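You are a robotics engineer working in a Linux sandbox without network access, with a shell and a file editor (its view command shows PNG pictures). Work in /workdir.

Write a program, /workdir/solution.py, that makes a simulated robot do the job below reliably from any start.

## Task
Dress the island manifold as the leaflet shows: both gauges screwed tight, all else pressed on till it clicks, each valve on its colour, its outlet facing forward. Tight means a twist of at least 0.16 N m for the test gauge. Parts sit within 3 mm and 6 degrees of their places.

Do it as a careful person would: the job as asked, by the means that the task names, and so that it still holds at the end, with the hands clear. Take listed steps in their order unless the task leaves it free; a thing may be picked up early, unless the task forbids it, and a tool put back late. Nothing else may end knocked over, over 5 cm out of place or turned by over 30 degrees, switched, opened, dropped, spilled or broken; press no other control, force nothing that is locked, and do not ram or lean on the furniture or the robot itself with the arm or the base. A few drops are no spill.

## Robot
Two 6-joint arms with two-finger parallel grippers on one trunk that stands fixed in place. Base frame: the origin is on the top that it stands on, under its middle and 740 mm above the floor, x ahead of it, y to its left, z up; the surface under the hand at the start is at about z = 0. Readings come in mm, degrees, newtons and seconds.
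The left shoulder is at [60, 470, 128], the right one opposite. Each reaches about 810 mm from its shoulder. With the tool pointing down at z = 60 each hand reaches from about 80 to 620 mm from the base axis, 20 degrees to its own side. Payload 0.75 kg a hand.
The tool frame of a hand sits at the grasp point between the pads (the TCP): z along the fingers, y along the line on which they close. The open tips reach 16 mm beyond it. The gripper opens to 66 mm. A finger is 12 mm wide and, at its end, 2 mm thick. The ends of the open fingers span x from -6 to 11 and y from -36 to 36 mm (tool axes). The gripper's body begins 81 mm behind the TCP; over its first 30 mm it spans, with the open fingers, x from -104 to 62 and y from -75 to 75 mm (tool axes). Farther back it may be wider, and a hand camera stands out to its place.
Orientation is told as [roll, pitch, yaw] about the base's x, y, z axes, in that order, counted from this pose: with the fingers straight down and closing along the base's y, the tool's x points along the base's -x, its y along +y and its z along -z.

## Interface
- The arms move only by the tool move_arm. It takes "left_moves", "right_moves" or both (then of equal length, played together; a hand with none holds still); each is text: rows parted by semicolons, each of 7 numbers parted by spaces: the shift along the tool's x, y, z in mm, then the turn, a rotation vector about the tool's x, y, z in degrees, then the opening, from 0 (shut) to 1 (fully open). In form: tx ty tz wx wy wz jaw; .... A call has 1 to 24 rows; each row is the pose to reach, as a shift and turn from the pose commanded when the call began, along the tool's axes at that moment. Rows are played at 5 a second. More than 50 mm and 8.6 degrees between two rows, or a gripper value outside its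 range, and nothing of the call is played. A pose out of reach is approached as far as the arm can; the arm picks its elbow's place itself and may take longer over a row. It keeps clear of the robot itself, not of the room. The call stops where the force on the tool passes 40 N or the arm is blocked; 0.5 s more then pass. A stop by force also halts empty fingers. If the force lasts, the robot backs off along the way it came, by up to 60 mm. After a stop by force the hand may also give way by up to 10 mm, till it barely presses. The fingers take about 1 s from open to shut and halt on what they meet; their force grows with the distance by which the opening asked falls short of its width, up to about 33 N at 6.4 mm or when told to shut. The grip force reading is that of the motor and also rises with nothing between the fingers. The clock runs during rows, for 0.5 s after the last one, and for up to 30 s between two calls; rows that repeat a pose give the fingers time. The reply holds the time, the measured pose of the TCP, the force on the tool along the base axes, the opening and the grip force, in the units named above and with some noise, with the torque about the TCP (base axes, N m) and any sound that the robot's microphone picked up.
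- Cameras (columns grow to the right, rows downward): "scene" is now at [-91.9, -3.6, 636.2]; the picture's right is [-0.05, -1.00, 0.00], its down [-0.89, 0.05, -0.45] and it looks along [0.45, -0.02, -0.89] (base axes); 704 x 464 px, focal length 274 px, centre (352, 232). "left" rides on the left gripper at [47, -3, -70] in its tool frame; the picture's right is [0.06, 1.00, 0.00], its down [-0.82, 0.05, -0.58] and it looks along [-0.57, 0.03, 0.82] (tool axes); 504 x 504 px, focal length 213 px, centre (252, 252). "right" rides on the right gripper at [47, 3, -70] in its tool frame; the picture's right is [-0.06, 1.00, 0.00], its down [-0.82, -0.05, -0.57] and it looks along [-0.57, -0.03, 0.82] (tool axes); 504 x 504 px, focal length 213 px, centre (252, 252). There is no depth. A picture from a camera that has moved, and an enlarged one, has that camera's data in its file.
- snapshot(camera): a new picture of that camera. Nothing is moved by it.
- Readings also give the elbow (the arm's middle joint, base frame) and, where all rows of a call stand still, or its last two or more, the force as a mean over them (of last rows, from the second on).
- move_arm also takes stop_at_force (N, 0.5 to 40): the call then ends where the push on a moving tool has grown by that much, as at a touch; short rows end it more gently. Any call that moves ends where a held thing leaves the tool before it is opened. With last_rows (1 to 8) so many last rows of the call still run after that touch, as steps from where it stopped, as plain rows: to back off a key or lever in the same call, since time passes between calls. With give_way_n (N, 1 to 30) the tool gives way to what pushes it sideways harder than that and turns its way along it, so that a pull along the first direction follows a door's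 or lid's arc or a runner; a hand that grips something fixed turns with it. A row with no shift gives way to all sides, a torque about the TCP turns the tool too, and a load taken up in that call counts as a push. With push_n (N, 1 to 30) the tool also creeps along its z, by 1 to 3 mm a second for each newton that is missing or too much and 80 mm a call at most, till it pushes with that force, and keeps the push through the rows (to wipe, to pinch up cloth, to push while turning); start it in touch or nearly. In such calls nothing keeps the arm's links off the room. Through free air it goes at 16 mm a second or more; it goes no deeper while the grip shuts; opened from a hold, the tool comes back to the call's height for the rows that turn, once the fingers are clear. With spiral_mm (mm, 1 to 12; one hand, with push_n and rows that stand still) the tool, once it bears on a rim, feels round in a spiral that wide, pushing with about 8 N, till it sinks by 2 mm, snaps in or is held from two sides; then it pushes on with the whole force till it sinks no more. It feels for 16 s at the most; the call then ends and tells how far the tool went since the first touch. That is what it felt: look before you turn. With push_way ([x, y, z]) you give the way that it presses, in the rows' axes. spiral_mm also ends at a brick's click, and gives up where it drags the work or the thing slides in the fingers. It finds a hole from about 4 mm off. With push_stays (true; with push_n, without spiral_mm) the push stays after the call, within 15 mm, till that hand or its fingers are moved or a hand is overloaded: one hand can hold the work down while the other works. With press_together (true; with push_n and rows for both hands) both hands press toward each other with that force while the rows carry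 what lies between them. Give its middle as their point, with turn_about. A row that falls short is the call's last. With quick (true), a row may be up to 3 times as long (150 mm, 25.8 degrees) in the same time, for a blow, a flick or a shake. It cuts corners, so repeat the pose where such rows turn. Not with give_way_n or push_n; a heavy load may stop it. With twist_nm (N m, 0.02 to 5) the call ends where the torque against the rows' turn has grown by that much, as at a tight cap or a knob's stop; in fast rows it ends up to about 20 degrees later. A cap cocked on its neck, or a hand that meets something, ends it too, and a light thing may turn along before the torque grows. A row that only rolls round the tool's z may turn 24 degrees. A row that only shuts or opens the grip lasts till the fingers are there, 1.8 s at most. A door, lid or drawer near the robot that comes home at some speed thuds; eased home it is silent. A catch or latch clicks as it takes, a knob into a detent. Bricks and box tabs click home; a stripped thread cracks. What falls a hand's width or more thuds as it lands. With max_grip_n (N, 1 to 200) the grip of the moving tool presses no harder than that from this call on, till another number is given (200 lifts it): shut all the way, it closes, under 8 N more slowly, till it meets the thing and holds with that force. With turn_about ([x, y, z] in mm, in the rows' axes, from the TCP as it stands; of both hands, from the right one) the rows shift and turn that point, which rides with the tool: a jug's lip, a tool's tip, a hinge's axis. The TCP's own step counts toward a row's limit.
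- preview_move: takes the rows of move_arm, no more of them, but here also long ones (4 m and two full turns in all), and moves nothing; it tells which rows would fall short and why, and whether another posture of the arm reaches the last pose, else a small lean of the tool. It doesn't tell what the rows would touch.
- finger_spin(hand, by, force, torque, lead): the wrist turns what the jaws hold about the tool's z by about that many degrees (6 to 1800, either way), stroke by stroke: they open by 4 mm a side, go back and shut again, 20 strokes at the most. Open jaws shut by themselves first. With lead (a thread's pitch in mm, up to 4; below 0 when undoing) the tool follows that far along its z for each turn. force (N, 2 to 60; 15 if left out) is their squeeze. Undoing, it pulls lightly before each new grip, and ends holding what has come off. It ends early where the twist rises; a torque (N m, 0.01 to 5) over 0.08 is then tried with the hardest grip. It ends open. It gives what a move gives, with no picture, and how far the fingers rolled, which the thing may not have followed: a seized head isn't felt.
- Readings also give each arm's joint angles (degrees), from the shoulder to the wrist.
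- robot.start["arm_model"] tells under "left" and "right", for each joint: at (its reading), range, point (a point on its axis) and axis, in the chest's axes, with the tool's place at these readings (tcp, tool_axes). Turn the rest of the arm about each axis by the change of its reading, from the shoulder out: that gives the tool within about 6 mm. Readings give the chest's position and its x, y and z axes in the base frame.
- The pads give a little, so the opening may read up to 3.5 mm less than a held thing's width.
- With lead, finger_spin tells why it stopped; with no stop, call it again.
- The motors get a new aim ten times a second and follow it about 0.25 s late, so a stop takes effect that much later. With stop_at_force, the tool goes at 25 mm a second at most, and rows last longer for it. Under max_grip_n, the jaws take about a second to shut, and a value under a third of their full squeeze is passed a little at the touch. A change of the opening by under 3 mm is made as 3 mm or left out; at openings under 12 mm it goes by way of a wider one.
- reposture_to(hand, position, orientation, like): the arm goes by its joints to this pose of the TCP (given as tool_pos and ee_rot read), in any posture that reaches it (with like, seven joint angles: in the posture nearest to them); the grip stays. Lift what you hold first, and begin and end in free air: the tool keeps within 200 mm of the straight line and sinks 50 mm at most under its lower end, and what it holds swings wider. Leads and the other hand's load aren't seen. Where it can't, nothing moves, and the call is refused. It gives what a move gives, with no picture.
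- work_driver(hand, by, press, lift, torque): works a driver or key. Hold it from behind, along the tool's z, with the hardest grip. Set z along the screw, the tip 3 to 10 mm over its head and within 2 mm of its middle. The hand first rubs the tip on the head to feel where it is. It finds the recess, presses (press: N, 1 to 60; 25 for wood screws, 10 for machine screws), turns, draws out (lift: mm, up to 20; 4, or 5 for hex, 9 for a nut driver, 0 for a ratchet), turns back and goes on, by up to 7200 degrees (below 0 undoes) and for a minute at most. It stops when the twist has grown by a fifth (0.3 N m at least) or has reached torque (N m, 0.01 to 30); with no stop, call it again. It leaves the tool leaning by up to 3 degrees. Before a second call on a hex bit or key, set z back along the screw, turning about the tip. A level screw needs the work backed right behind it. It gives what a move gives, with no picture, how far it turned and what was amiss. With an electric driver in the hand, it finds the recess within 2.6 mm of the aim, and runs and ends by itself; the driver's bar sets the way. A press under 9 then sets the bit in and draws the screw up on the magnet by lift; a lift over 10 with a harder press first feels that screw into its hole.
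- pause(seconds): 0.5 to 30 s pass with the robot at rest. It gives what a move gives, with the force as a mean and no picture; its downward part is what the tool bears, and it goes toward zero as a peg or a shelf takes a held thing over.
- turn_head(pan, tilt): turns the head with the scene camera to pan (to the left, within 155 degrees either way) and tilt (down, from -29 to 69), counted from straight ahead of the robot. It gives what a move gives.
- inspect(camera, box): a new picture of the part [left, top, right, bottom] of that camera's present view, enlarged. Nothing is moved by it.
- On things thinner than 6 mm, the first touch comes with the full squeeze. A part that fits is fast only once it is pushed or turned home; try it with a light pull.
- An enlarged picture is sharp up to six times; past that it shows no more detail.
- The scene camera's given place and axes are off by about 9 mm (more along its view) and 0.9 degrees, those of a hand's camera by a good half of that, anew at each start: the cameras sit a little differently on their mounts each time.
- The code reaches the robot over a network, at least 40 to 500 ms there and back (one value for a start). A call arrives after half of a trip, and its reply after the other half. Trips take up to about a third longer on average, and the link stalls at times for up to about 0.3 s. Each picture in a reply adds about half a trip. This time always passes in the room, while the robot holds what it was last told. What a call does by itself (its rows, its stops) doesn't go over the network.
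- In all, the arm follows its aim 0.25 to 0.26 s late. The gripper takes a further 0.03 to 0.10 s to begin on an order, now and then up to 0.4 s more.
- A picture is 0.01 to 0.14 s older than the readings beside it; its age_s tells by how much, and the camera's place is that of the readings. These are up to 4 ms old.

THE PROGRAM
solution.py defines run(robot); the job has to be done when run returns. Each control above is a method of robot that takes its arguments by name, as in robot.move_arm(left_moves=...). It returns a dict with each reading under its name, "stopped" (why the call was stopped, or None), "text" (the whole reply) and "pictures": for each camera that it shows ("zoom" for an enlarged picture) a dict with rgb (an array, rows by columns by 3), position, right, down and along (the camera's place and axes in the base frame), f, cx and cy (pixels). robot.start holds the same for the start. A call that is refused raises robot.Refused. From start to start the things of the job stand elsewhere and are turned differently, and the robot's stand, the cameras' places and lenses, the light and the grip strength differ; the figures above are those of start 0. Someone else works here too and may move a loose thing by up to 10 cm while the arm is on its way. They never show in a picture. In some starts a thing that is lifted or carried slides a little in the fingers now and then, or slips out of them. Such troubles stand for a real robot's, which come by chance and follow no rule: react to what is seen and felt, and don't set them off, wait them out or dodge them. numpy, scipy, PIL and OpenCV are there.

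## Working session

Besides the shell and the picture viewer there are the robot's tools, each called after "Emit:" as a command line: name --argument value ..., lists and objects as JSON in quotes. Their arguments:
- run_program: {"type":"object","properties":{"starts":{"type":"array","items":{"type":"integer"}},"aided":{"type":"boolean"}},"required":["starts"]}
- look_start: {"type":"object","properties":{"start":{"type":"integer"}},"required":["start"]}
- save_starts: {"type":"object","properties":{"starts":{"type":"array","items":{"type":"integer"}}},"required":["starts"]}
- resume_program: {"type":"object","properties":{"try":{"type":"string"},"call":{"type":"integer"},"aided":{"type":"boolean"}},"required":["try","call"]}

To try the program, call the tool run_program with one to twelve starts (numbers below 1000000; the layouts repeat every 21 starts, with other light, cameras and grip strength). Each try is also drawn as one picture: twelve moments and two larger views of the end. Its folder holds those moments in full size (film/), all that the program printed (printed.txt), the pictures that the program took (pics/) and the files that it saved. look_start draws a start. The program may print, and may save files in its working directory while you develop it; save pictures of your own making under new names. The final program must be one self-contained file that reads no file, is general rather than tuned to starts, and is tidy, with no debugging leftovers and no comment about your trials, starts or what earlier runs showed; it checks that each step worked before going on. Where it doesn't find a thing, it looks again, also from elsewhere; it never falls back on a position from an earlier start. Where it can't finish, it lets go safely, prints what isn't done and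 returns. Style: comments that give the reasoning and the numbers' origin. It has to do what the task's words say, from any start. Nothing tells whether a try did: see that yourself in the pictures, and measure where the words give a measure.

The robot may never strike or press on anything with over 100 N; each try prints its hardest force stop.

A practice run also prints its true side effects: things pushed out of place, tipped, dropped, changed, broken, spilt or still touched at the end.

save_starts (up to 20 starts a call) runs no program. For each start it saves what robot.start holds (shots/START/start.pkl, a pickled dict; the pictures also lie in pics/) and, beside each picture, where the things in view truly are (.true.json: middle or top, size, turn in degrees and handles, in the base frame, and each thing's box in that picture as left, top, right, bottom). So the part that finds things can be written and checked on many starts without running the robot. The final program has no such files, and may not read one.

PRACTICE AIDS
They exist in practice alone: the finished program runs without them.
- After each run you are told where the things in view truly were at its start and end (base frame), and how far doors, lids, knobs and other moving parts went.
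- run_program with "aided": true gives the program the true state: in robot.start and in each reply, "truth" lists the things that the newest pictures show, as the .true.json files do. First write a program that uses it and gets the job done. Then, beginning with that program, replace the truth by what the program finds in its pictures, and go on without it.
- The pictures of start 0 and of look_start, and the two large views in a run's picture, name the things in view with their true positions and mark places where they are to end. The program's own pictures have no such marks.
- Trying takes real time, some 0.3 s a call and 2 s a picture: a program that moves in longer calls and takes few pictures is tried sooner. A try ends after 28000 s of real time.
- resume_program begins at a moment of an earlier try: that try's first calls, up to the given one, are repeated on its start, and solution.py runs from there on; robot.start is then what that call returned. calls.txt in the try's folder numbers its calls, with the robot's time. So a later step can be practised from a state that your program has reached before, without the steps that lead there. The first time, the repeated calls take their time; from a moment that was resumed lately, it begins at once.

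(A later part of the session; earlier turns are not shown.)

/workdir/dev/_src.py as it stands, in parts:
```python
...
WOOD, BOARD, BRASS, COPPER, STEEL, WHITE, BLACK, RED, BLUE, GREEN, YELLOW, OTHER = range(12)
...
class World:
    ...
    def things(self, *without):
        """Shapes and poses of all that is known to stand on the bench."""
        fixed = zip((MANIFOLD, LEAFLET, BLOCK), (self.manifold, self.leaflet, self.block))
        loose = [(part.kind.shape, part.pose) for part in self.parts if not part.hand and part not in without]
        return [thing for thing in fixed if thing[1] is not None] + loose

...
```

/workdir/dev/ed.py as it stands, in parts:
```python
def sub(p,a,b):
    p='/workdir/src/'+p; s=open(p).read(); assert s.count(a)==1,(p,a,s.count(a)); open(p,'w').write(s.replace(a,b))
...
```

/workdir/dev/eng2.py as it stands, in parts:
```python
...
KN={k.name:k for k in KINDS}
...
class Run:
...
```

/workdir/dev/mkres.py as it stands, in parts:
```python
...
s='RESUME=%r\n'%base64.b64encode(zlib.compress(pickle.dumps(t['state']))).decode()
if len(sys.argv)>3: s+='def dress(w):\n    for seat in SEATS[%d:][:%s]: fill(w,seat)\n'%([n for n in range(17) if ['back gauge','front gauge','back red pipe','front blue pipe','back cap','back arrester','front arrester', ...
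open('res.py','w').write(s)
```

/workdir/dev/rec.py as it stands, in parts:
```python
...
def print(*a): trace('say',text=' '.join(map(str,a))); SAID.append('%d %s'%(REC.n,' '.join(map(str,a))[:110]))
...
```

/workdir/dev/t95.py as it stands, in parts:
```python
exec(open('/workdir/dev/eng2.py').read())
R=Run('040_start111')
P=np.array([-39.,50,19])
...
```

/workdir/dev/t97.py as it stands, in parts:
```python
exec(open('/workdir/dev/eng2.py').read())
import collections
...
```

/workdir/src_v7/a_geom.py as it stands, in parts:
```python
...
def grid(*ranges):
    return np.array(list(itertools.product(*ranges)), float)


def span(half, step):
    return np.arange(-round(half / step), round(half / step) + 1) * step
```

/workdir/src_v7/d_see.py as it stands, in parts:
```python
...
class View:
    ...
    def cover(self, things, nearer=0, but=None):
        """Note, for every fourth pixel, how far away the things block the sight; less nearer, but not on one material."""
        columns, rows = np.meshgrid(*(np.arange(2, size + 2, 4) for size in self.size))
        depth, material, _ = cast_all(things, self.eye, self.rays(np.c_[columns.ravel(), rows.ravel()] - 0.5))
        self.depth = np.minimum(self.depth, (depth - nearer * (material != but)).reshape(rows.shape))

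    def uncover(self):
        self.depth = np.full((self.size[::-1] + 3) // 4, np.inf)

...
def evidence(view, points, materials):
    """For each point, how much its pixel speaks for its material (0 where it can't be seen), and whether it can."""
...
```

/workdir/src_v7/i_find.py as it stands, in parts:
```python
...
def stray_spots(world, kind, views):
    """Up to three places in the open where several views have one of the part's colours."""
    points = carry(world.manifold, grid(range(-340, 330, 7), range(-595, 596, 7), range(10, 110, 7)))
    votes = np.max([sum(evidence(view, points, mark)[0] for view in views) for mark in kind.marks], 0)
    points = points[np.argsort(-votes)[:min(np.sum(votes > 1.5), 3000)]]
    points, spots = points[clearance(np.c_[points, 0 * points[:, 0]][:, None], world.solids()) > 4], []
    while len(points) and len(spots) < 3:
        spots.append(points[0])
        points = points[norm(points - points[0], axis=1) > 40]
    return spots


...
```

```bash
cd /workdir/dev; export OMP_NUM_THREADS=1 OPENBLAS_NUM_THREADS=1; python3 - <<'EOF'
from ed import *
sub('i_find.py','grid(range(-340, 330, 7), range(-595, 596, 7), range(10, 110, 7))','grid(span(392, 7), span(595, 7), range(10, 110, 7))')
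EOF
grep -n "def span" -A4 ../src/a_geom.py; cat > t98.py <<'EOF'
exec(open('/workdir/dev/eng2.py').read())
R=Run('040_start111')
ts=[t for t in R.views if 717<=t['n']<=769 and t['n'] not in (721,722)]
print([(t['n'],t['camera']) for t in ts])
views=[R.view(t['n']) for t in ts]; w=views[-1].w
for view in views:
    view.uncover(); view.cover(w.things()+view.screens,200,BOARD)
t0=time.time(); k=KN['blue valve']
print(stray_spots(w,k,views),time.time()-t0)
P=np.array([-39.,50,19])+grid(span(28,7),span(28,7),span(7,7))
E=np.array([evidence(v,P,BLUE)[0] for v in views]); i=E.sum(0).argmax(); print(P[i],E[:,i].round(1))
E=np.array([evidence(v,P,BRASS)[0] for v in views]); i=E.sum(0).argmax(); print(P[i],E[:,i].round(1))
EOF
python3 t98.py; sed -n 1,110p ../src/d_see.py
```

```text
94:def span(half, step):
95-    return np.arange(-round(half / step), round(half / step) + 1) * step
96-
97-
[(719, 'left'), (723, 'scene'), (724, 'scene'), (725, 'scene'), (726, 'scene'), (727, 'scene'), (728, 'scene'), (730, 'left'), (733, 'left'), (736, 'right'), (739, 'left'), (742, 'right'), (746, 'left'), (750, 'right'), (753, 'left'), (756, 'right'), (759, 'left'), (762, 'right'), (765, 'left'), (768, 'right')]
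[array([ 141.96, -153.24,  108.  ]), array([-44.25,  31.61,  10.  ]), array([-36.94,  52.5 ,  45.  ])] 1.3996036052703857
[-39.  36.  19.] [ 1. -0. -0. -0. -0. -0. -0. -0. -0. -0. -0. -0. -0. -0. -0. -0. -0. -0.  1. -0.]
[-25.  64.  12.] [ 1. -0.  1. -0. -0. -0. -0. -0. -0. -0. -0. -0. -0. -0.  0. -0. -0. -0.  1. -0.]
# --------------------------------------------------------------------------------------------------
# Seeing: a picture's colours are read as materials, and shapes are fitted to it.
# --------------------------------------------------------------------------------------------------

WOOD_TINT = np.array([1.0, 0.825, 0.635], np.float32)       # the bench top, measured against the leaflet's white
BIN_LOW, BIN_STEP, BIN_COUNT = np.array([0.05, 0.0, -2.6]), np.array([0.008, 0.008, 0.15]), np.array([96, 90, 26])


def colour_features(colour):
    """Share of red, share of blue and log brightness. The small floor calms the grain in dark pixels."""
    total = colour.sum(-1) + 0.09
    return np.stack([(colour[..., 0] + 0.03) / total, (colour[..., 2] + 0.03) / total, np.log(total / 2.55)], -1)


def colour_bins(colour):
    cell = np.clip(((colour_features(colour) - BIN_LOW) / BIN_STEP).astype(np.int32), 0, BIN_COUNT - 1)
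    return (cell[..., 0] * BIN_COUNT[1] + cell[..., 1]) * BIN_COUNT[2] + cell[..., 2]


def likelihood_table():
    """Log likelihood of each colour bin under each material. WOOD and OTHER stand for any background."""
    centres = BIN_LOW + (np.indices(BIN_COUNT).reshape(3, -1).T + 0.5) * BIN_STEP
    density = np.zeros((OTHER + 1, len(centres)))
    for material, weight, mean, spread, (a, b, c) in COLOURS:
        covariance = np.outer(spread, spread) * [[1, a, b], [a, 1, c], [b, c, 1]]
        square = np.sum((centres - mean) @ inv(covariance) * (centres - mean), 1)
        density[material] += weight * np.exp(-square / 2) / np.sqrt(np.linalg.det(2 * np.pi * covariance))
    clutter = density[:OTHER].mean(0)
    density[WOOD] = density[OTHER] = 0.8 * density[WOOD] + 0.1 * density[BOARD] + 0.05 * density[BLACK] + 0.05 * clutter
    return np.log(density + 0.15).astype(np.float32)


LIKELIHOOD = likelihood_table()
LIKELIEST = LIKELIHOOD.argmax(0)
EVIDENCE = np.clip(LIKELIHOOD - LIKELIHOOD[WOOD], -2, 2) / 2     # for a material against the background, -1 to 1


def camera_pose(picture):
    axes = np.array([picture["right"], picture["down"], picture["along"]], float).T
    return from_step([*picture["position"], *Rotation.from_matrix(axes).as_rotvec(degrees=True)])


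class View:
    """A picture, where it was taken from, and the robot's own parts that may stand in it."""

    def __init__(self, picture, pose, wood_rgb, screens=()):
        self.pose, self.screens = pose, list(screens)
        self.focal, self.centre = picture["f"], np.array([picture["cx"], picture["cy"]]) - 0.5
        self.colour = cv2.GaussianBlur(picture["rgb"].astype(np.float32), (0, 0), 0.7) * (WOOD_TINT / np.float32(wood_rgb))
        self.size = np.array(self.colour.shape[1::-1])
        self.bins = colour_bins(self.colour)
        self.uncover()

    @property
    def eye(self):
        return self.pose[:3, 3]

    def project(self, points):
        local = (points - self.eye) @ self.pose[:3, :3]
        return self.focal * local[..., :2] / np.maximum(local[..., 2:], 1e-3) + self.centre

    def rays(self, pixels):
        return unit(np.c_[(pixels - self.centre) / self.focal, np.ones(len(pixels))]) @ self.pose[:3, :3].T

    def holds(self, pixels, margin=0):
        return np.all((pixels >= margin) & (pixels <= self.size - 1 - margin), -1)

    def on_level(self, pixels, height):
        rays = self.rays(pixels)
        return self.eye + rays * (height - self.eye[2]) / np.minimum(rays[:, 2:], -1e-3)

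    def cover(self, things, nearer=0, but=None):
        """Note, for every fourth pixel, how far away the things block the sight; less nearer, but not on one material."""
        columns, rows = np.meshgrid(*(np.arange(2, size + 2, 4) for size in self.size))
        depth, material, _ = cast_all(things, self.eye, self.rays(np.c_[columns.ravel(), rows.ravel()] - 0.5))
        self.depth = np.minimum(self.depth, (depth - nearer * (material != but)).reshape(rows.shape))

    def uncover(self):
        self.depth = np.full((self.size[::-1] + 3) // 4, np.inf)

    def per_mm(self, point):
        return self.focal / max((point - self.eye) @ self.pose[:3, 2], 20)


def placed(group, pose):
    return [(shape, pose @ local) for shape, local in group]


def expected_edges(things, view, others):
    """Where edges between two materials should show: points, picture normals and both materials."""
    points, ways = [], []
    for shape, pose in things:
        local, way = shape.contour(carry(inv(pose), view.eye))
        points.append(carry(pose, local))
        ways.append(way @ pose[:3, :3].T * shape.spacing)
    points, ways = np.concatenate(points), np.concatenate(ways)
    pixels = view.project(points)
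    along = view.project(points + ways) - pixels
    # Samples closer than 3 px tell nothing new: thin them out evenly.
    keep = view.holds(pixels, 4) & (np.arange(len(points)) * 0.618034 % 1 < norm(along, axis=1) / 3)
    points, ways, pixels, normals = points[keep], ways[keep], pixels[keep], unit(along[keep] @ [[0, 1], [-1, 0]])
    beside = pixels[:, None] + normals[:, None] * np.array([-2.2, -0.6, 0.6, 2.2])[:, None]
    hits = cast_all(things + others + view.screens, view.eye, view.rays(beside.reshape(-1, 2)))
    depth, material, owner = (values.reshape(-1, 4) for values in hits)
    material[material == OTHER] = WOOD
    front = np.where(depth[:, 1] < depth[:, 2], 1, 2)[:, None]
    distance = norm(points - view.eye, axis=1)
    # Beside an edge that runs along the line of sight, the depth changes that much faster.
    slant = np.maximum(np.sin(np.radians(angle_between(ways, points - view.eye))), 0.2)
    shows = ((np.abs(np.take_along_axis(depth, front, 1)[:, 0] - distance) * slant < 2 + 6 * np.sqrt(distance / view.focal))
```

```bash
cd /workdir; ls; wc -l src/*.py; md5sum solution.py final_v1.py
```

```text
dev
final_v1.py
pics
runs
shots
solution.py
src
src_v2
src_v3
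src_v4
src_v5
src_v6
src_v7
start0
    97 src/a_geom.py
   136 src/b_shape.py
    42 src/b_solid.py
    29 src/c_colours.py
   159 src/c_things.py
   224 src/d_see.py
   128 src/e_body.py
   183 src/f_arm.py
   233 src/g_world.py
   143 src/h_measure.py
   331 src/i_find.py
   289 src/j_plan.py
   168 src/k_handle.py
   259 src/l_fit.py
   201 src/m_job.py
  2622 total
806676c68435a5ece51d8733523bc7cf  solution.py
806676c68435a5ece51d8733523bc7cf  final_v1.py
```

```bash
cd /workdir; cat src/l_fit.py
```

```text
# --------------------------------------------------------------------------------------------------
# Fitting a part: lining it up, entering it, and pressing or screwing it home.
# --------------------------------------------------------------------------------------------------

HOVER = 5                       # mm over the rim at which a part is lined up
ENTRY = 5                       # mm; so far in, a part is guided by its seat but doesn't drag yet
SEAL = 12                       # mm; no seal drags so far above home, so what sticks there is caught on the rim
HELD_PUSH = 33                  # N; at about 30 a part begins to slide between the pads
PITCH, THREAD = 2, 6            # a gauge's thread takes hold 6 mm above home
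TIGHT = 0.3                     # N m: the job asks for 0.16, and the wrist's friction may hide 0.1
SCREW_GRIP = 18                 # N; the pads then slip at about 0.5 N m, which spares the thread
STROKE = 150                    # the wrist rolls this far to either side of its middle
ASKEW = 3.5                     # degrees by which a valve may be turned: the job's 6, less what a picture may err by


def sight_from_head(world, seat):
    """The head's enlarged view of a seat, and the manifold's pose in it; that is None if too little of it shows."""
    head = world.look_scene(carry(seat_pose(world, seat), 10 * Z), (150, 100))
    fit = fit_manifold(world, head, world.manifold, (3, 1.5, 1), (3, 3, 3, 0.15, 0.15, 0.15))
    trace("head", share=fit.share, count=fit.count, pose=fit.pose)
    return head, fit.pose if fit.share > 0.35 and fit.count > 60 else None


def sight_seat(world, arm, seat, manifold):
    """Views of a seat from the hand and from the head, and the manifold's pose in this arm's own reckoning.

    A mouth finds its stub from 1.5 mm off at most. The arm isn't that true, but the pictures are, from part to manifold."""
    hand = world.look(arm)
    near = fit_manifold(world, hand, manifold, (4, 2, 1.2, 1), (4, 4, 4, 0.7, 0.7, 0.7))
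    head, far = sight_from_head(world, seat)
    trace("sight", near=(near.share, near.count), pose=near.pose, far_pose=far)
    if near.share < 0.35 or near.count < 60:
        raise Trouble("the manifold is not where it was")
    if far is None:
        return [hand], near.pose
    head.pose = near.pose @ inv(far) @ head.pose
    return [hand, head], near.pose


def sight_held(world, part, seat, place, manifold):
    """The manifold's pose, and the step from a place on it to the held part."""
    views, manifold = sight_seat(world, part.hand, seat, manifold)
    if not measure_grip(world, part, views):
        raise Trouble(f"the {part.kind.name} can't be made out in the fingers")
    return manifold, to_step(inv(manifold @ place) @ views[0].tool @ part.grip)


def line_up(world, part, seat, place, manifold):
    """Hold the part over its home at place on the manifold. Returns the manifold's pose and the tool's settled goal."""
    arm, over, goal = part.hand, shift(z=seat.depth + HOVER) @ place, None
    for _ in range(4):
        manifold, miss = sight_held(world, part, seat, over, manifold)
        trace("hover", miss=miss)
        if np.isinf(fitting_cost(world, part, world.manifold[None] @ place)[0]):
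            raise Trouble(f"the {part.kind.name} has slid in the fingers")
        settled = goal is not None
        if not settled or norm(miss[:2]) > 0.5 or abs(miss[2]) > 2.5 or norm(miss[3:]) > 1.5:
            goal = manifold @ over @ inv(part.grip)
            arm.settle(goal, -Z, 0.45, part.grip)
        if settled and norm(miss[:3]) < 2.5:                # so short a step is as sure by the readings as by new pictures
            break
    return manifold, goal


def enter(world, part, seat, place, manifold):
    """Lower the held part onto its seat, ENTRY deep. Returns the manifold's pose as the arm has it, and whether it went on."""
    arm = part.hand
    manifold, goal = line_up(world, part, seat, place, manifold)
    for push in (0, 4):                                     # the arm may trail by 3 mm; a light push makes up for that
        arm.insist(arm.advance(shift(z=-HOVER - ENTRY - 1) @ goal, 3, push))
        if (arm.tool - goal)[2, 3] < 1 - HOVER - ENTRY:
            break
    manifold, miss = sight_held(world, part, seat, shift(z=seat.depth) @ seat.pose, manifold)
    trace("entered", miss=miss, force=arm.force, push=push)
    return manifold, miss[2] < -ENTRY / 2 and norm(miss[:2]) < 2.7          # below the rim and not beside it


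def ease_off(arm, tool):
    """Stop pushing or twisting at this pose, but go on bearing down a little: a pull of 5 N may undo a click."""
    arm.follow(arm.joints_at(shift(z=-2) @ tool), 10, 0 * arm.way)


def press(arm, tool, slack, most, jam=np.inf, clicks=1):
    """Push toward the tool pose, harder and harder, till so many clicks come, the force reads most, or the tool is slack past it.

    The joints may be softer than STIFFNESS says, so the push that is asked may have to be far above the reading.
    False if a push that overcomes the joints' friction leaves the tool more than jam short of the pose."""
    due, aside = arm.clicks + clicks, np.zeros(2)
    for push in range(6, 75, 4):
        miss, last = (arm.tool - tool)[:3, 3], arm.clicks >= due            # a click may come 1 mm before the stop: one push more
        if miss[2] < -slack:
            break
        if push > 18 and miss[2] > jam and not last:
            return False
        aside -= 0.6 * (miss[:2] - np.clip(miss[:2], -1, 1))
        went = arm.advance(shift(*np.clip(aside, -6, 6), max(miss[2] - 4, 0)) @ tool, 3, push)
        trace("press", push=push, miss=(arm.tool - tool)[:3, 3], force=arm.force, clicks=arm.clicks - due + clicks, stopped=arm.stopped)
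        if last or not went or arm.force[2] > most:
            break
    ease_off(arm, shift(z=(arm.tool - tool)[2, 3]) @ tool)
    return True


def screw(part, height):
    """Screw the held gauge down from so high above home, stroke by stroke. It is tight once a new grip meets the twist again."""
    arm, due, turned, tight_at = part.hand, 360 * height / PITCH, 0, -np.inf
    while turned < due + 900:
        arm.set_jaw(0, max_grip_n=SCREW_GRIP if turned < due + 300 else 200)
        if not still_held(part):
            return False
        twisted = False
        while not twisted and (left := STROKE - arm.joints[5]) > 10:
            # A stop takes effect late, so the last half turn goes slowly.
            fast = due - 150 - turned
            angle, step = (min(left, fast), 24) if fast > 10 and np.isinf(tight_at) else (min(left, 140), 6)
            rolled, twisted = arm.roll(angle, step, PITCH * angle / 360 * (turned < due + 50), twist_nm=TIGHT)
            turned += max(rolled, 5)
            trace("stroke", turned=turned, force=arm.force, tool=arm.tool, twisted=twisted, gap=arm.gap)
        if twisted and turned - tight_at < 45:
            return True
        tight_at = turned if twisted else tight_at
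        arm.set_jaw(part.width + 2 * LEAVE_PLAY + 2)
        arm.roll(min((STROKE - 100 if twisted else -STROKE) - arm.joints[5], -10), 24)
    return False


def straighten(part, angle):
    """Turn the held valve on its stub, bearing down on it. The wrist gives, so it is turned on till its readings say so."""
    arm, valve = part.hand, part.hand.tool @ part.grip
    lead = left = angle
    for _ in range(5):
        arm.insist(arm.follow(arm.joints_at(shift(z=-4) @ valve @ rot_z(lead) @ inv(part.grip)), 3))
        left = angle - to_step(inv(valve) @ arm.tool @ part.grip)[5]
        trace("straighten", lead=lead, left=left, gap=arm.gap, torque=np.array(LOG[-1][arm.name + "_wrist_torque"]) * 10)
        if abs(left) < 0.8:
            break
        lead += np.clip(left, -3, 3)
    ease_off(arm, arm.tool)


def sight_seated(world, part, seat, views, manifold):
    """Measure how a part sits on a seat, and note that as its pose. False if it isn't there."""
    home, lift = manifold @ seat.pose, manifold @ inv(world.manifold)
    others = placed(world.things(part), lift)
    heights, yaws = grid(np.arange(0, seat.depth, 3), range(0, 360, 10) if part.kind.outlet else [0]).T
    poses, votes = home @ shift(z=heights) @ rot_z(yaws), -0.002 * heights
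    for view in views:
        view.uncover()
        view.cover(others + view.screens, -5)
        votes = votes + [evidence(view, *skin_in_view(part.kind.shape, pose, view)[:2])[0].mean() for pose in poses]
    starts = [poses[votes.argmax()]] + [lift @ part.pose] * (part.seat is seat)
    fit = max((fit_kind(part.kind, start, views, others, home, (1, 1, 4, 2, 2, 8), (4, 2, 1.2, 1)) for start in starts),
              key=lambda found: found.count)
    miss = to_step(inv(home) @ fit.pose)
    trace("seated", kind=part.kind.name, share=fit.share, count=fit.count, miss=miss, votes=votes.max())
    if votes.max() < 0.1 or fit.share < 0.35 or fit.count < 30 or norm(miss[:2]) > 4:
        return False
    part.seat, part.pose = seat, seat_pose(world, seat) @ shift(z=max(miss[2], 0)) @ rot_z(miss[5] * bool(part.kind.outlet))
    return True


def check_seated(world, part, arm, manifold):
    """See that the part is on its seat, and how. Returns the manifold's pose in the arm's reckoning."""
    views, manifold = sight_seat(world, arm, part.seat, manifold)
    if not sight_seated(world, part, part.seat, views, manifold):
        world.lose(part)
        raise Trouble(f"the {part.kind.name} didn't stay on its seat")
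    part.home = part.home and seated_miss(world, part)[2] < 2.5
    return manifold


def seated_miss(world, part):
    return to_step(inv(seat_pose(world, part.seat)) @ part.pose)


def drive_home(world, part, seat, tool, clicks):
    """Screw or press the entered part till the tool is at that pose, and let it go. False if it jams on the rim instead."""
    arm, jams = part.hand, False
    try:
        if part.kind is GAUGE:
            arm.advance(shift(z=THREAD - 1.5) @ tool, 3)
            part.home = screw(part, THREAD)
        else:
            jams = arm.clicks == clicks and not press(arm, tool, 4, HELD_PUSH, SEAL)
            part.home = arm.clicks > clicks
    finally:                                                # come what may, a part on its seat must not be pulled at
        if not jams:
            part.seat = seat
            let_go(part, seat_pose(world, seat))
    return not jams


def fit_part(world, part, seat, spin):
    """False if the part doesn't go on as it is held."""
    arm, clicks, manifold, home = part.hand, part.hand.clicks, world.manifold, seat.pose @ spin
    world.failed.append((arm, manifold @ home @ inv(part.grip)))                # till it has worked
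    world.travel(arm, arm.joints_at(shift(z=seat.depth + 24) @ manifold @ home @ inv(part.grip)))
    # Should the pictures mislead, the later tries feel round the seat.
    for aside in ((0, 0), (0, 0), (1.2, 0), (-1.2, 0), (0, 1.2), (0, -1.2)):
        manifold, entered = enter(world, part, seat, shift(*aside) @ home, manifold)
        if entered and drive_home(world, part, seat, manifold @ home @ inv(part.grip), clicks):
            world.failed.pop()
            check_seated(world, part, arm, manifold)
            return True
        arm.slide(shift(z=12) @ arm.tool, 5)
    return False


def come_to_seated(world, part, holds, gap, back):
    """Bring the better hand to the best of the holds on a seated part, but back from it. Returns hand, hold and manifold."""
    costs = [rate_at_seat(world, arm, part.pose @ holds, gap, back, world.solids(part)) for arm in world.arms]
    choice, index = np.unravel_index(np.argmin(costs), np.shape(costs))
    if np.isinf(costs[choice][index]):
        raise Trouble(f"no hand gets at the {part.kind.name} on its seat")
    arm = world.arms[choice]
    arm.jaw = min(gap / FULL_GAP, 1)
    world.failed.append((arm, part.pose @ holds[index]))    # if it has to come again, then another way
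    world.travel(arm, arm.joints_at(part.pose @ holds[index] @ shift(z=-np.broadcast_to(back, len(holds))[index])))
    return arm, holds[index], check_seated(world, part, arm, world.manifold)


def press_on_top(world, part):
    """Press a part home with the fingertips: on a pipe's wall, beside a valve's spindle, or shut on anything else."""
    kind = part.kind
    height, gap = (51.8, 9) if kind.outlet else (kind.length, 17 * (kind in (RED_PIPE, BLUE_PIPE)))
    tilt, spin = grid(span(30, 10), range(0, 360, 15)).T
    holds = shift(z=height) @ rot_z(spin) @ rot_y(180 + tilt) @ shift(-3, 0, -16)
    arm, hold, manifold = come_to_seated(world, part, holds, gap, 45)
    tool = manifold @ inv(world.manifold) @ part.pose @ hold
    arm.settle(shift(z=kind.length - height + 8) @ tool, -Z, 0.7)
    clicks = arm.clicks
    arm.advance(tool, 4)
    press(arm, shift(z=-seated_miss(world, part)[2]) @ tool, 6, np.inf, clicks=2 if part.jolted and part.seat.on else 1)
    part.home, part.jolted = part.home or arm.clicks > clicks, False
    arm.slide(shift(z=40) @ arm.tool)
    check_seated(world, part, arm, manifold)


def turn_seated(world, part):
    """Grip a seated part anew: a gauge to screw it on, a valve to turn its outlet forward."""
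    grasps = grasps_of(part.kind)
    index = np.flatnonzero(grasps.fits & (grasps.on_hexagon | (part.kind is GAUGE)))
    width = grasps.width[index[0]]
    gap = width + 2 * LEAVE_PLAY + 2
    arm, hold, manifold = come_to_seated(world, part, grasps.holds[index], gap, grasps.back[index])
    pose = manifold @ inv(world.manifold) @ part.pose
    arm.settle(pose @ hold @ shift(z=14 - stand_off(part.kind, hold)), (pose @ hold)[:3, 2], 0.7)
    arm.insist(arm.advance(pose @ hold, 6))
    if not shut_on(part, Pick(0, arm, hold, width, gap), pose):
        raise Trouble(f"the fingers missed the {part.kind.name}")
    miss = seated_miss(world, part)
    try:
        if part.kind is GAUGE:
            part.home, part.jolted = screw(part, miss[2]), False
        else:
            straighten(part, -miss[5])
    finally:
        let_go(part, seat_pose(world, part.seat))
    check_seated(world, part, arm, manifold)
```

```bash
cd /workdir; cat src/m_job.py; cat src/g_world.py
```

```text
# --------------------------------------------------------------------------------------------------
# The job.
# --------------------------------------------------------------------------------------------------

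# At most, for one seat in one round: moves, troubles and searches for its part; and in all, returns to a part that is on it.
MOVES, TROUBLES, SEARCHES, MENDS = 30, 7, 3, 4
ROUNDS = 3                      # at most, for each step


def last_seat(kind):
    return [seat for seat in SEATS if seat.kind is kind][-1]


def done(world, seat):
    part = world.on_seat(seat)
    return part is not None and part.home and not part.jolted and abs(seated_miss(world, part)[5]) < ASKEW


def under_wheel(world, seat):
    """A valve that bears its wheel is left alone: the fingers can't get at it, and too little of it shows to measure its turn."""
    return any(part.seat and part.seat.on is seat for part in world.parts)


def put_aside(world, part, seat):
    _, _, pose = Planner(world, part, seat).best_put([Pick(0, part.hand, inv(part.grip), part.width)], strict=False)
    if pose is None:
        raise Trouble(f"there is no place to set the {part.kind.name} down")
    set_down(world, part, pose)


def bring_on(world, part, seat):
    """The held part's next stage: its seat, the other hand, or a place where it can be taken better."""
    planner = Planner(world, part, seat)
    cost, spin = planner.fit()
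    pick, pose = planner.handover() if cost > 50 else (Pick(), None)
    if cost < min(pick.cost, 80):
        if not fit_part(world, part, seat, spin):
            put_aside(world, part, seat)                    # a new grip may do better
            raise Trouble(f"the {part.kind.name} doesn't go onto its seat")
    elif pick.cost < 90:
        hand_over(world, part, pick, pose)
    else:
        put_aside(world, part, seat)


def fetch(world, planner, pick, depth=0):
    """Take a part, or first another that is in the way of that."""
    blocker = planner.blocker() if pick.cost > 130 and depth < 2 else None
    if blocker:
        other = Planner(world, blocker, last_seat(blocker.kind))
        fetch(world, other, other.pick_to_move(), depth + 1)
    elif np.isfinite(pick.cost):
        take(world, planner.part, pick)
    else:
        raise Trouble(f"no hand can take the {planner.part.kind.name}")


def visit(world, seat):
    """Bring the nearer hand to look down on a seat, and return its arm."""
    arm = world.arms[int(seat_pose(world, seat)[1, 3] < 0)]
    station = lookout(world, arm, carry(seat_pose(world, seat), 20 * Z), distance=190)
    if station is None:
        raise Trouble(f"no hand gets to look at the seat of the {seat.name}")
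    world.travel(arm, station)
    return arm


def search_seat(world, seat):
    """A part that is nowhere on the bench may have stayed on its seat, or slipped onto it."""
    part = Part(seat.kind, seat_pose(world, seat))
    if sight_seated(world, part, seat, *sight_seat(world, visit(world, seat), seat, world.manifold)):
        world.parts.append(part)


def review(world, part):
    """See once more how a part sits. With the arms out of the way, the head makes out a valve's turn to half a degree.

    From above it misjudges a height by up to 4 mm, so where that is in doubt a hand has a look."""
    for arm in world.arms:
        world.park(arm)
    head, manifold = sight_from_head(world, part.seat)
    if manifold is None or not sight_seated(world, part, part.seat, [head], manifold) or seated_miss(world, part)[2] > 5:
        check_seated(world, part, visit(world, part.seat), world.manifold)


def start_on(world, seat):
    """With empty hands: take a part for the seat, or first one that would be walled in by then."""
    for part in world.loose:
        planner = Planner(world, part, last_seat(part.kind))
        if part.kind is not seat.kind and part.rescues:
            if planner.walled_in() and np.isfinite((pick := planner.pick_to_move()).cost):
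                part.rescues -= 1
                return fetch(world, planner, pick)
            part.rescues = 0
    planners = [Planner(world, part, seat) for part in world.loose if part.kind is seat.kind]
    pick, planner = min(((planner.pick(), planner) for planner in planners), key=lambda found: found[0].cost)
    return fetch(world, planner, pick)


def next_move(world, seat):
    held, seated = next((part for part in world.parts if part.hand), None), world.on_seat(seat)
    if held and held.kind is seat.kind and not seated:
        bring_on(world, held, seat)
    elif held:
        put_aside(world, held, last_seat(held.kind))
    elif seated:
        seated.mended += 1
        (turn_seated if seated.kind is GAUGE or (seated.home and not seated.jolted) else press_on_top)(world, seated)
    elif world.lost or not any(part.kind is seat.kind for part in world.loose):
        look_again(world)
        if seat.kind in missing(world):
            world.phantoms = []                             # the next search may believe what this one would not
            search_seat(world, seat)
        if not world.on_seat(seat) and not any(part.kind is seat.kind for part in world.loose):
            raise Trouble(f"no {seat.kind.name} is in sight")
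    else:
        start_on(world, seat)


def recover(world):
    """After a mishap: see what the hands still hold, and get them clear of things."""
    reply = world.robot.pause(seconds=1)
    for arm in world.arms:
        if arm.stopped:
            world.jolt(arm)
        arm.note(reply)
        if (load := world.load(arm)) and not still_held(load):
            world.lose(load)
        with contextlib.suppress(Trouble, world.robot.Refused):
            world.back_off(arm)


def attempt(world, name, step, *arguments):
    """Run a step, and recover if it fails. A ValueError or IndexError comes of a fit or a plan that has no solution."""
    try:
        step(world, *arguments)
        return True
    except (Trouble, world.robot.Refused, ValueError, IndexError) as trouble:
        print(f"{name}: {trouble}")
        trace("trouble", where=traceback.format_exc())
        recover(world)
        return False


def fill(world, seat):
    troubles = searches = 0
    for _ in range(MOVES):
        seated = world.on_seat(seat)
        searches += not seated and not any(part.kind is seat.kind and not part.seat for part in world.parts)
        given_up = troubles >= TROUBLES or searches > SEARCHES or (seated and seated.mended >= MENDS)
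        if given_up or done(world, seat) or under_wheel(world, seat):
            break
        troubles += not attempt(world, seat.name, next_move, seat)


def prepare(world):
    for arm in world.arms:
        world.park(arm)
    for arm in world.arms:
        world.look(arm)                                     # from here the bench fills its picture, and sets its colours
    survey(world, calibrate(world))


def clear_away(world, arm):
    if load := world.load(arm):
        put_aside(world, load, last_seat(load.kind))
    world.park(arm)


def work_through(world, seats):
    for seat in seats:
        if seat.on and world.on_seat(seat.on):              # the last chance to mend the valve
            fill(world, seat.on)
        if not seat.on or world.on_seat(seat.on):
            fill(world, seat)
    for seat in seats:
        if world.on_seat(seat) and not under_wheel(world, seat):
            attempt(world, seat.name, review, world.on_seat(seat))


def dress(world):
    """Step by step, then all once more. What isn't right is tried again before the next step makes it harder to get at."""
    for seats in STEPS + [SEATS]:
        for _ in range(ROUNDS):
            work_through(world, seats)
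            if all(done(world, seat) for seat in seats):
                break


def wind_up(world):
    for arm in world.arms:
        any(attempt(world, f"parking the {arm.name} arm", clear_away, arm) for _ in range(3))
    undone = [seat.name for seat in SEATS if not done(world, seat)]
    print("Not done: " + ", ".join(undone) if undone else "The manifold is dressed.")


def run(robot):
    world = World(robot)
    if any(attempt(world, "measuring", prepare) for _ in range(3)):
        dress(world)
    wind_up(world)
# --------------------------------------------------------------------------------------------------
# The world: what is known to be where, pictures of it, and ways through it.
# --------------------------------------------------------------------------------------------------

TRAVEL_ROOM = 16                                            # mm kept from everything on the way
CARRY_MM = 20                                               # a row's length with a part in hand: one that slips isn't flung
MM_PER_DEGREE = np.array([10, 10, 8, 3.5, 3.5, 2])          # the most that a joint's turn moves the hand
CHANCE = np.random.default_rng(0)


def shortest_way(nodes, free):
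    """The nodes that lead from the first to the second, by an A* search that tests a stretch only when its turn comes."""
    length = norm((nodes[:, None] - nodes) * MM_PER_DEGREE, axis=2)
    ways, reached = [(0, 0, [0])], set()
    while ways:
        _, gone, way = heapq.heappop(ways)
        if way[-1] not in reached and free(*nodes[way[-2:]]):
            if way[-1] == 1:
                return way[1:]
            reached.add(way[-1])
            for node, more in enumerate(gone + length[way[-1]] + 40):       # the halt at a corner is worth 40 mm
                heapq.heappush(ways, (more + length[node, 1], more, way + [node]))
    return None


def pointing_down(x, y, z, yaw=0.0):
    """A tool pose with the fingers straight down; at yaw 0 its camera looks along the base's x."""
    return shift(x, y, z) @ rot_z(yaw) @ rot_y(180)


class Part:
    """A loose or fitted part. While a hand holds it, grip is its pose in that hand's tool frame."""

    def __init__(self, kind, pose):
        self.kind, self.pose = kind, pose
        self.seat = self.hand = self.grip = self.width = None
        self.home = False                                   # on its seat and clicked or tight
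        self.mended = 0                                     # how often it was worked on again there
        self.jolted = False                                 # it was home, but a hand may have pulled it loose since
        self.rescues = 5                                    # tries left to get it out of where it would be walled in
        self.offered = []                                   # the ways it pointed in handovers that went wrong

    @property
    def place(self):
        return (self.pose @ self.kind.middle)[:3, 3]


class World:
    def __init__(self, robot):
        self.robot = robot
        self.arms = [Arm(robot, name) for name in SHOULDERS]
        self.manifold = self.leaflet = self.block = None
        self.parts, self.wood, self.scene_fix = [], {}, SAME
        self.lost = []                                      # places from which parts have gone that are not looked for yet
        self.phantoms = []                                  # kinds and places of sightings that a close look didn't bear out
        self.failed = []                                    # arms and tool poses with which work went wrong

    def other(self, arm):
        return self.arms[arm is self.arms[0]]

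    def load(self, arm):
        return next((part for part in self.parts if part.hand is arm), None)

    @property
    def loose(self):
        return [part for part in self.parts if not part.hand and not part.seat]

    def on_seat(self, seat):
        return next((part for part in self.parts if part.seat is seat), None)

    def jolt(self, arm):
        """A hand that ran into something may have pulled loose what is near it. A valve is pressed through its wheel."""
        hand, fitted = carry_balls(arm.tool[None], gripper_balls(arm.gap)), [part for part in self.parts if part.seat]
        for part in fitted:
            if clearance(hand, [solid.moved(part.pose) for solid in part.kind.solids])[0] < 10:
                next((wheel for wheel in fitted if wheel.seat.on is part.seat), part).jolted = True

    def lose(self, part):
        self.parts.remove(part)
        self.lost.append((part.hand.tool[:3, 3] if part.hand else part.place) * (1, 1, 0))

    def refute(self, part):
        self.phantoms.append((part.kind, part.place))
        self.lose(part)

    def doubts(self, kind, place):
        """How often such a part was sought there in vain."""
        return sum(other is kind and norm(place - there) < 25 for other, there in self.phantoms)

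    def shunned(self, arm, tools):
        """A cost for the tool poses that are like one that failed, so that a new plan prefers another way."""
        misses = [to_step(inv(tool) @ tools).reshape(-1, 2, 3) for hand, tool in self.failed if hand is arm]
        return sum(40 * np.all(norm(miss, axis=2) < 25, 1) for miss in misses)

    def things(self, *without):
        """Shapes and poses of all that is known to stand on the bench."""
        fixed = zip((MANIFOLD, LEAFLET, BLOCK), (self.manifold, self.leaflet, self.block))
        loose = [(part.kind.shape, part.pose) for part in self.parts if not part.hand and part not in without]
        return [thing for thing in fixed if thing[1] is not None] + loose

    def solids(self, *without):
        fixed = zip((MANIFOLD_SOLIDS, LEAFLET_SOLIDS, [BLOCK_SOLID]), (self.manifold, self.leaflet, self.block))
        loose = [(part.kind.solids, part.pose) for part in self.parts if not part.hand and part not in without]
        return STAND_SOLIDS + [solid.moved(pose) for solids, pose in [*fixed, *loose] if pose is not None for solid in solids]

    def arm_solids(self, arm):
        upper, fore, tool = arm_links(arm.shoulder, arm.joints)
        solids = [box_solid(link, *box) for link, boxes in zip((upper, fore), LINK_BOXES) for box in boxes]
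        load = self.load(arm)
        held = [solid.moved(tool @ load.grip) for solid in load.kind.solids] if load else []
        return solids + gripper_solids(tool, arm.gap) + held

    # Pictures

    def screens(self, looking=None):
        things = [(STAND, SAME)]
        for arm in self.arms:
            if arm is not looking:
                links = arm_links(arm.shoulder, arm.joints)
                things += [*zip(LINK_SHAPES, links), *finger_things(links[2], arm.gap)]
        return things

    def view(self, camera, picture, pose, screens):
        if camera not in self.wood:
            # The bench top is each camera's grey card: it fills most of the first picture.
            plain = View(picture, pose, np.ones(3))
            pixels = plain.project(grid(range(120, 560, 10), range(-560, 570, 10), [0]))
            column, row = pixels[plain.holds(pixels)].astype(int).T
            self.wood[camera] = np.median(picture["rgb"][row, column], 0)
        return View(picture, pose, self.wood[camera], screens)

    def look(self, arm, learn=False):
        """The view from a hand; its joints and tool are those at the moment of the picture."""
        picture = self.robot.snapshot(camera=arm.name)["pictures"][arm.name]
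        if learn:
            arm.learn_camera(picture)
        read = arm.read_joints(picture)
        tool = arm.tool_at(read + arm.offsets)
        view = self.view(arm.name, picture, tool @ arm.mount, self.screens(arm) + finger_things(tool, arm.gap))
        view.arm, view.read, view.tool = arm, read, tool
        return view

    def look_scene(self, point=None, half=(0, 0)):
        """The view from the head, whole or enlarged to so many mm to each side of a point and above and below it."""
        if point is None:
            picture = self.robot.snapshot(camera="scene")["pictures"]["scene"]
        else:
            whole = self.overview
            reach = np.minimum(np.multiply(half, whole.per_mm(point)), whole.size / 2 - 1)
            middle = np.clip(whole.project(point), reach, whole.size - reach)
            box = np.r_[middle - reach, middle + reach].astype(int).tolist()
            picture = self.robot.inspect(camera="scene", box=box)["pictures"]["zoom"]
        view = self.view("scene", picture, self.scene_fix @ camera_pose(picture), self.screens())
        if point is None:
            self.overview = view
        return view

    # Ways

    def room(self, arm, joints, solids, gap, extra=np.zeros((0, 4))):
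        """The clearance of forearm and hand, with extra balls in the tool frame, at each set of joint angles."""
        _, fore, tool = arm_links(arm.shoulder, joints)
        hand = gripper_balls(np.broadcast_to(gap, len(joints)))
        balls = np.concatenate([carry_balls(fore, FOREARM_BALLS), carry_balls(tool, hand), carry_balls(tool, extra)], 1)
        room = clearance(balls, solids)
        # The robot goes by its readings, not by true poses, to keep a hand off its own turret.
        near = norm(tool[:, :2, 3] - arm.shoulder[:2, 3], axis=1) < 230
        room[near] = np.minimum(room[near], clearance(carry_balls(arm.tool_at(joints[near] - arm.offsets), hand[near]), KEEP_OUT))
        return room

    def way_room(self, arm):
        """A function that gives the arm's clearance from everything, with its load, at each set of joint angles."""
        load, solids = self.load(arm), self.solids() + self.arm_solids(self.other(arm))
        gap, extra = (arm.gap, carry_balls(load.grip, load.kind.balls)) if load else (arm.jaw * FULL_GAP, np.zeros((0, 4)))
        return lambda joints: self.room(arm, joints, solids, gap, extra)

    def route(self, arm, goal):
        """The corners of the shortest free way to goal that is straight in joint angles between them; None if there is none."""
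        room, ends = self.way_room(arm), np.array([arm.joints, goal])
        end_room, end_places = room(ends), arm.tool_at(ends)[:, :3, 3]

        def free(*stretch):
            joints = np.linspace(stretch[0], stretch[-1], int(norm((stretch[-1] - stretch[0]) * MM_PER_DEGREE) / 15) + 2)
            away = norm(arm.tool_at(joints)[:, None, :3, 3] - end_places, axis=2)
            # An end may be closer to things than the way should be; then the room has to grow from there.
            return np.all(room(joints) >= np.minimum(TRAVEL_ROOM, np.min(end_room - 2 + 0.15 * away, 1)))

        # Corners: the ends lifted, and points between them with the arm leant back, which lifts the hand and draws it in.
        lifted = arm.joints_at(shift(z=[[40], [90], [150]]) @ arm.tool_at(ends)).reshape(-1, 6)
        leant = [ends[0] + share * (goal - ends[0]) + (0, -lean, fold * lean, 0, (1 - fold) * lean / 2, 0)
                 for share in (0, 0.5, 1) for lean in (8, 18, 32) for fold in (0, 0.9)]
        # Out of a nook, chance corners round the ends may find a way where those don't.
        strewn = (ends + CHANCE.normal(size=(80, 2, 6)) * np.linspace(15, 100, 80)[:, None, None] / MM_PER_DEGREE).reshape(-1, 6)
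        for corners in (np.r_[lifted, leant, [self.parking(arm)]], np.r_[lifted, leant, [self.parking(arm)], strewn]):
            nodes = np.r_[ends, corners[(joint_room(corners) > -5) & (room(corners) > min(TRAVEL_ROOM, end_room.min()))]]
            if way := shortest_way(nodes, free):
                return nodes[way]
        return None

    def travel(self, arm, goal):
        """Take the arm to these joint angles. Only one works at a time: the other is parked, unless it holds something."""
        check_reach(goal)
        other = self.other(arm)
        if not self.load(other) and not self.parked(arm, goal):
            with contextlib.suppress(Trouble):              # this arm may be in the way of that
                self.park(other)
        corners = self.route(arm, goal)
        if corners is None:
            raise Trouble(f"the {arm.name} arm finds no free way")
        arm.trim = np.zeros(6)
        arm.sync()
        for corner in corners:                              # a call each: the arm trails its rows and would cut the corners
            arm.insist(arm.follow(corner, CARRY_MM if self.load(arm) else ROW_MM))

    def back_off(self, arm):
        """If the hand is close to things, draw it up or back along its fingers, whichever is the freer way out."""
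        room = self.way_room(arm)
        now = room(arm.joints[None])[0]
        paths = [arm.line(goal) for goal in (shift(z=30) @ arm.tool, arm.tool @ shift(z=-30))[:1 if self.load(arm) else 2]]
        paths = [path for path in paths if joint_room(path).min() > -5 and room(path).min() > now - 2]
        if now < TRAVEL_ROOM and paths:
            arm.insist(arm.follow(max(paths, key=lambda path: room(path).sum()), 15))

    def parking(self, arm):
        """Beside the bench's working area and above all on it, out of the head's sight of it."""
        return arm.joints_at(pointing_down(270, 500 * arm.side, 280))

    def parked(self, arm, joints=None):
        return np.abs((arm.joints if joints is None else joints) - self.parking(arm)).max() < 8

    def park(self, arm):
        if not self.parked(arm):
            self.travel(arm, self.parking(arm))
```

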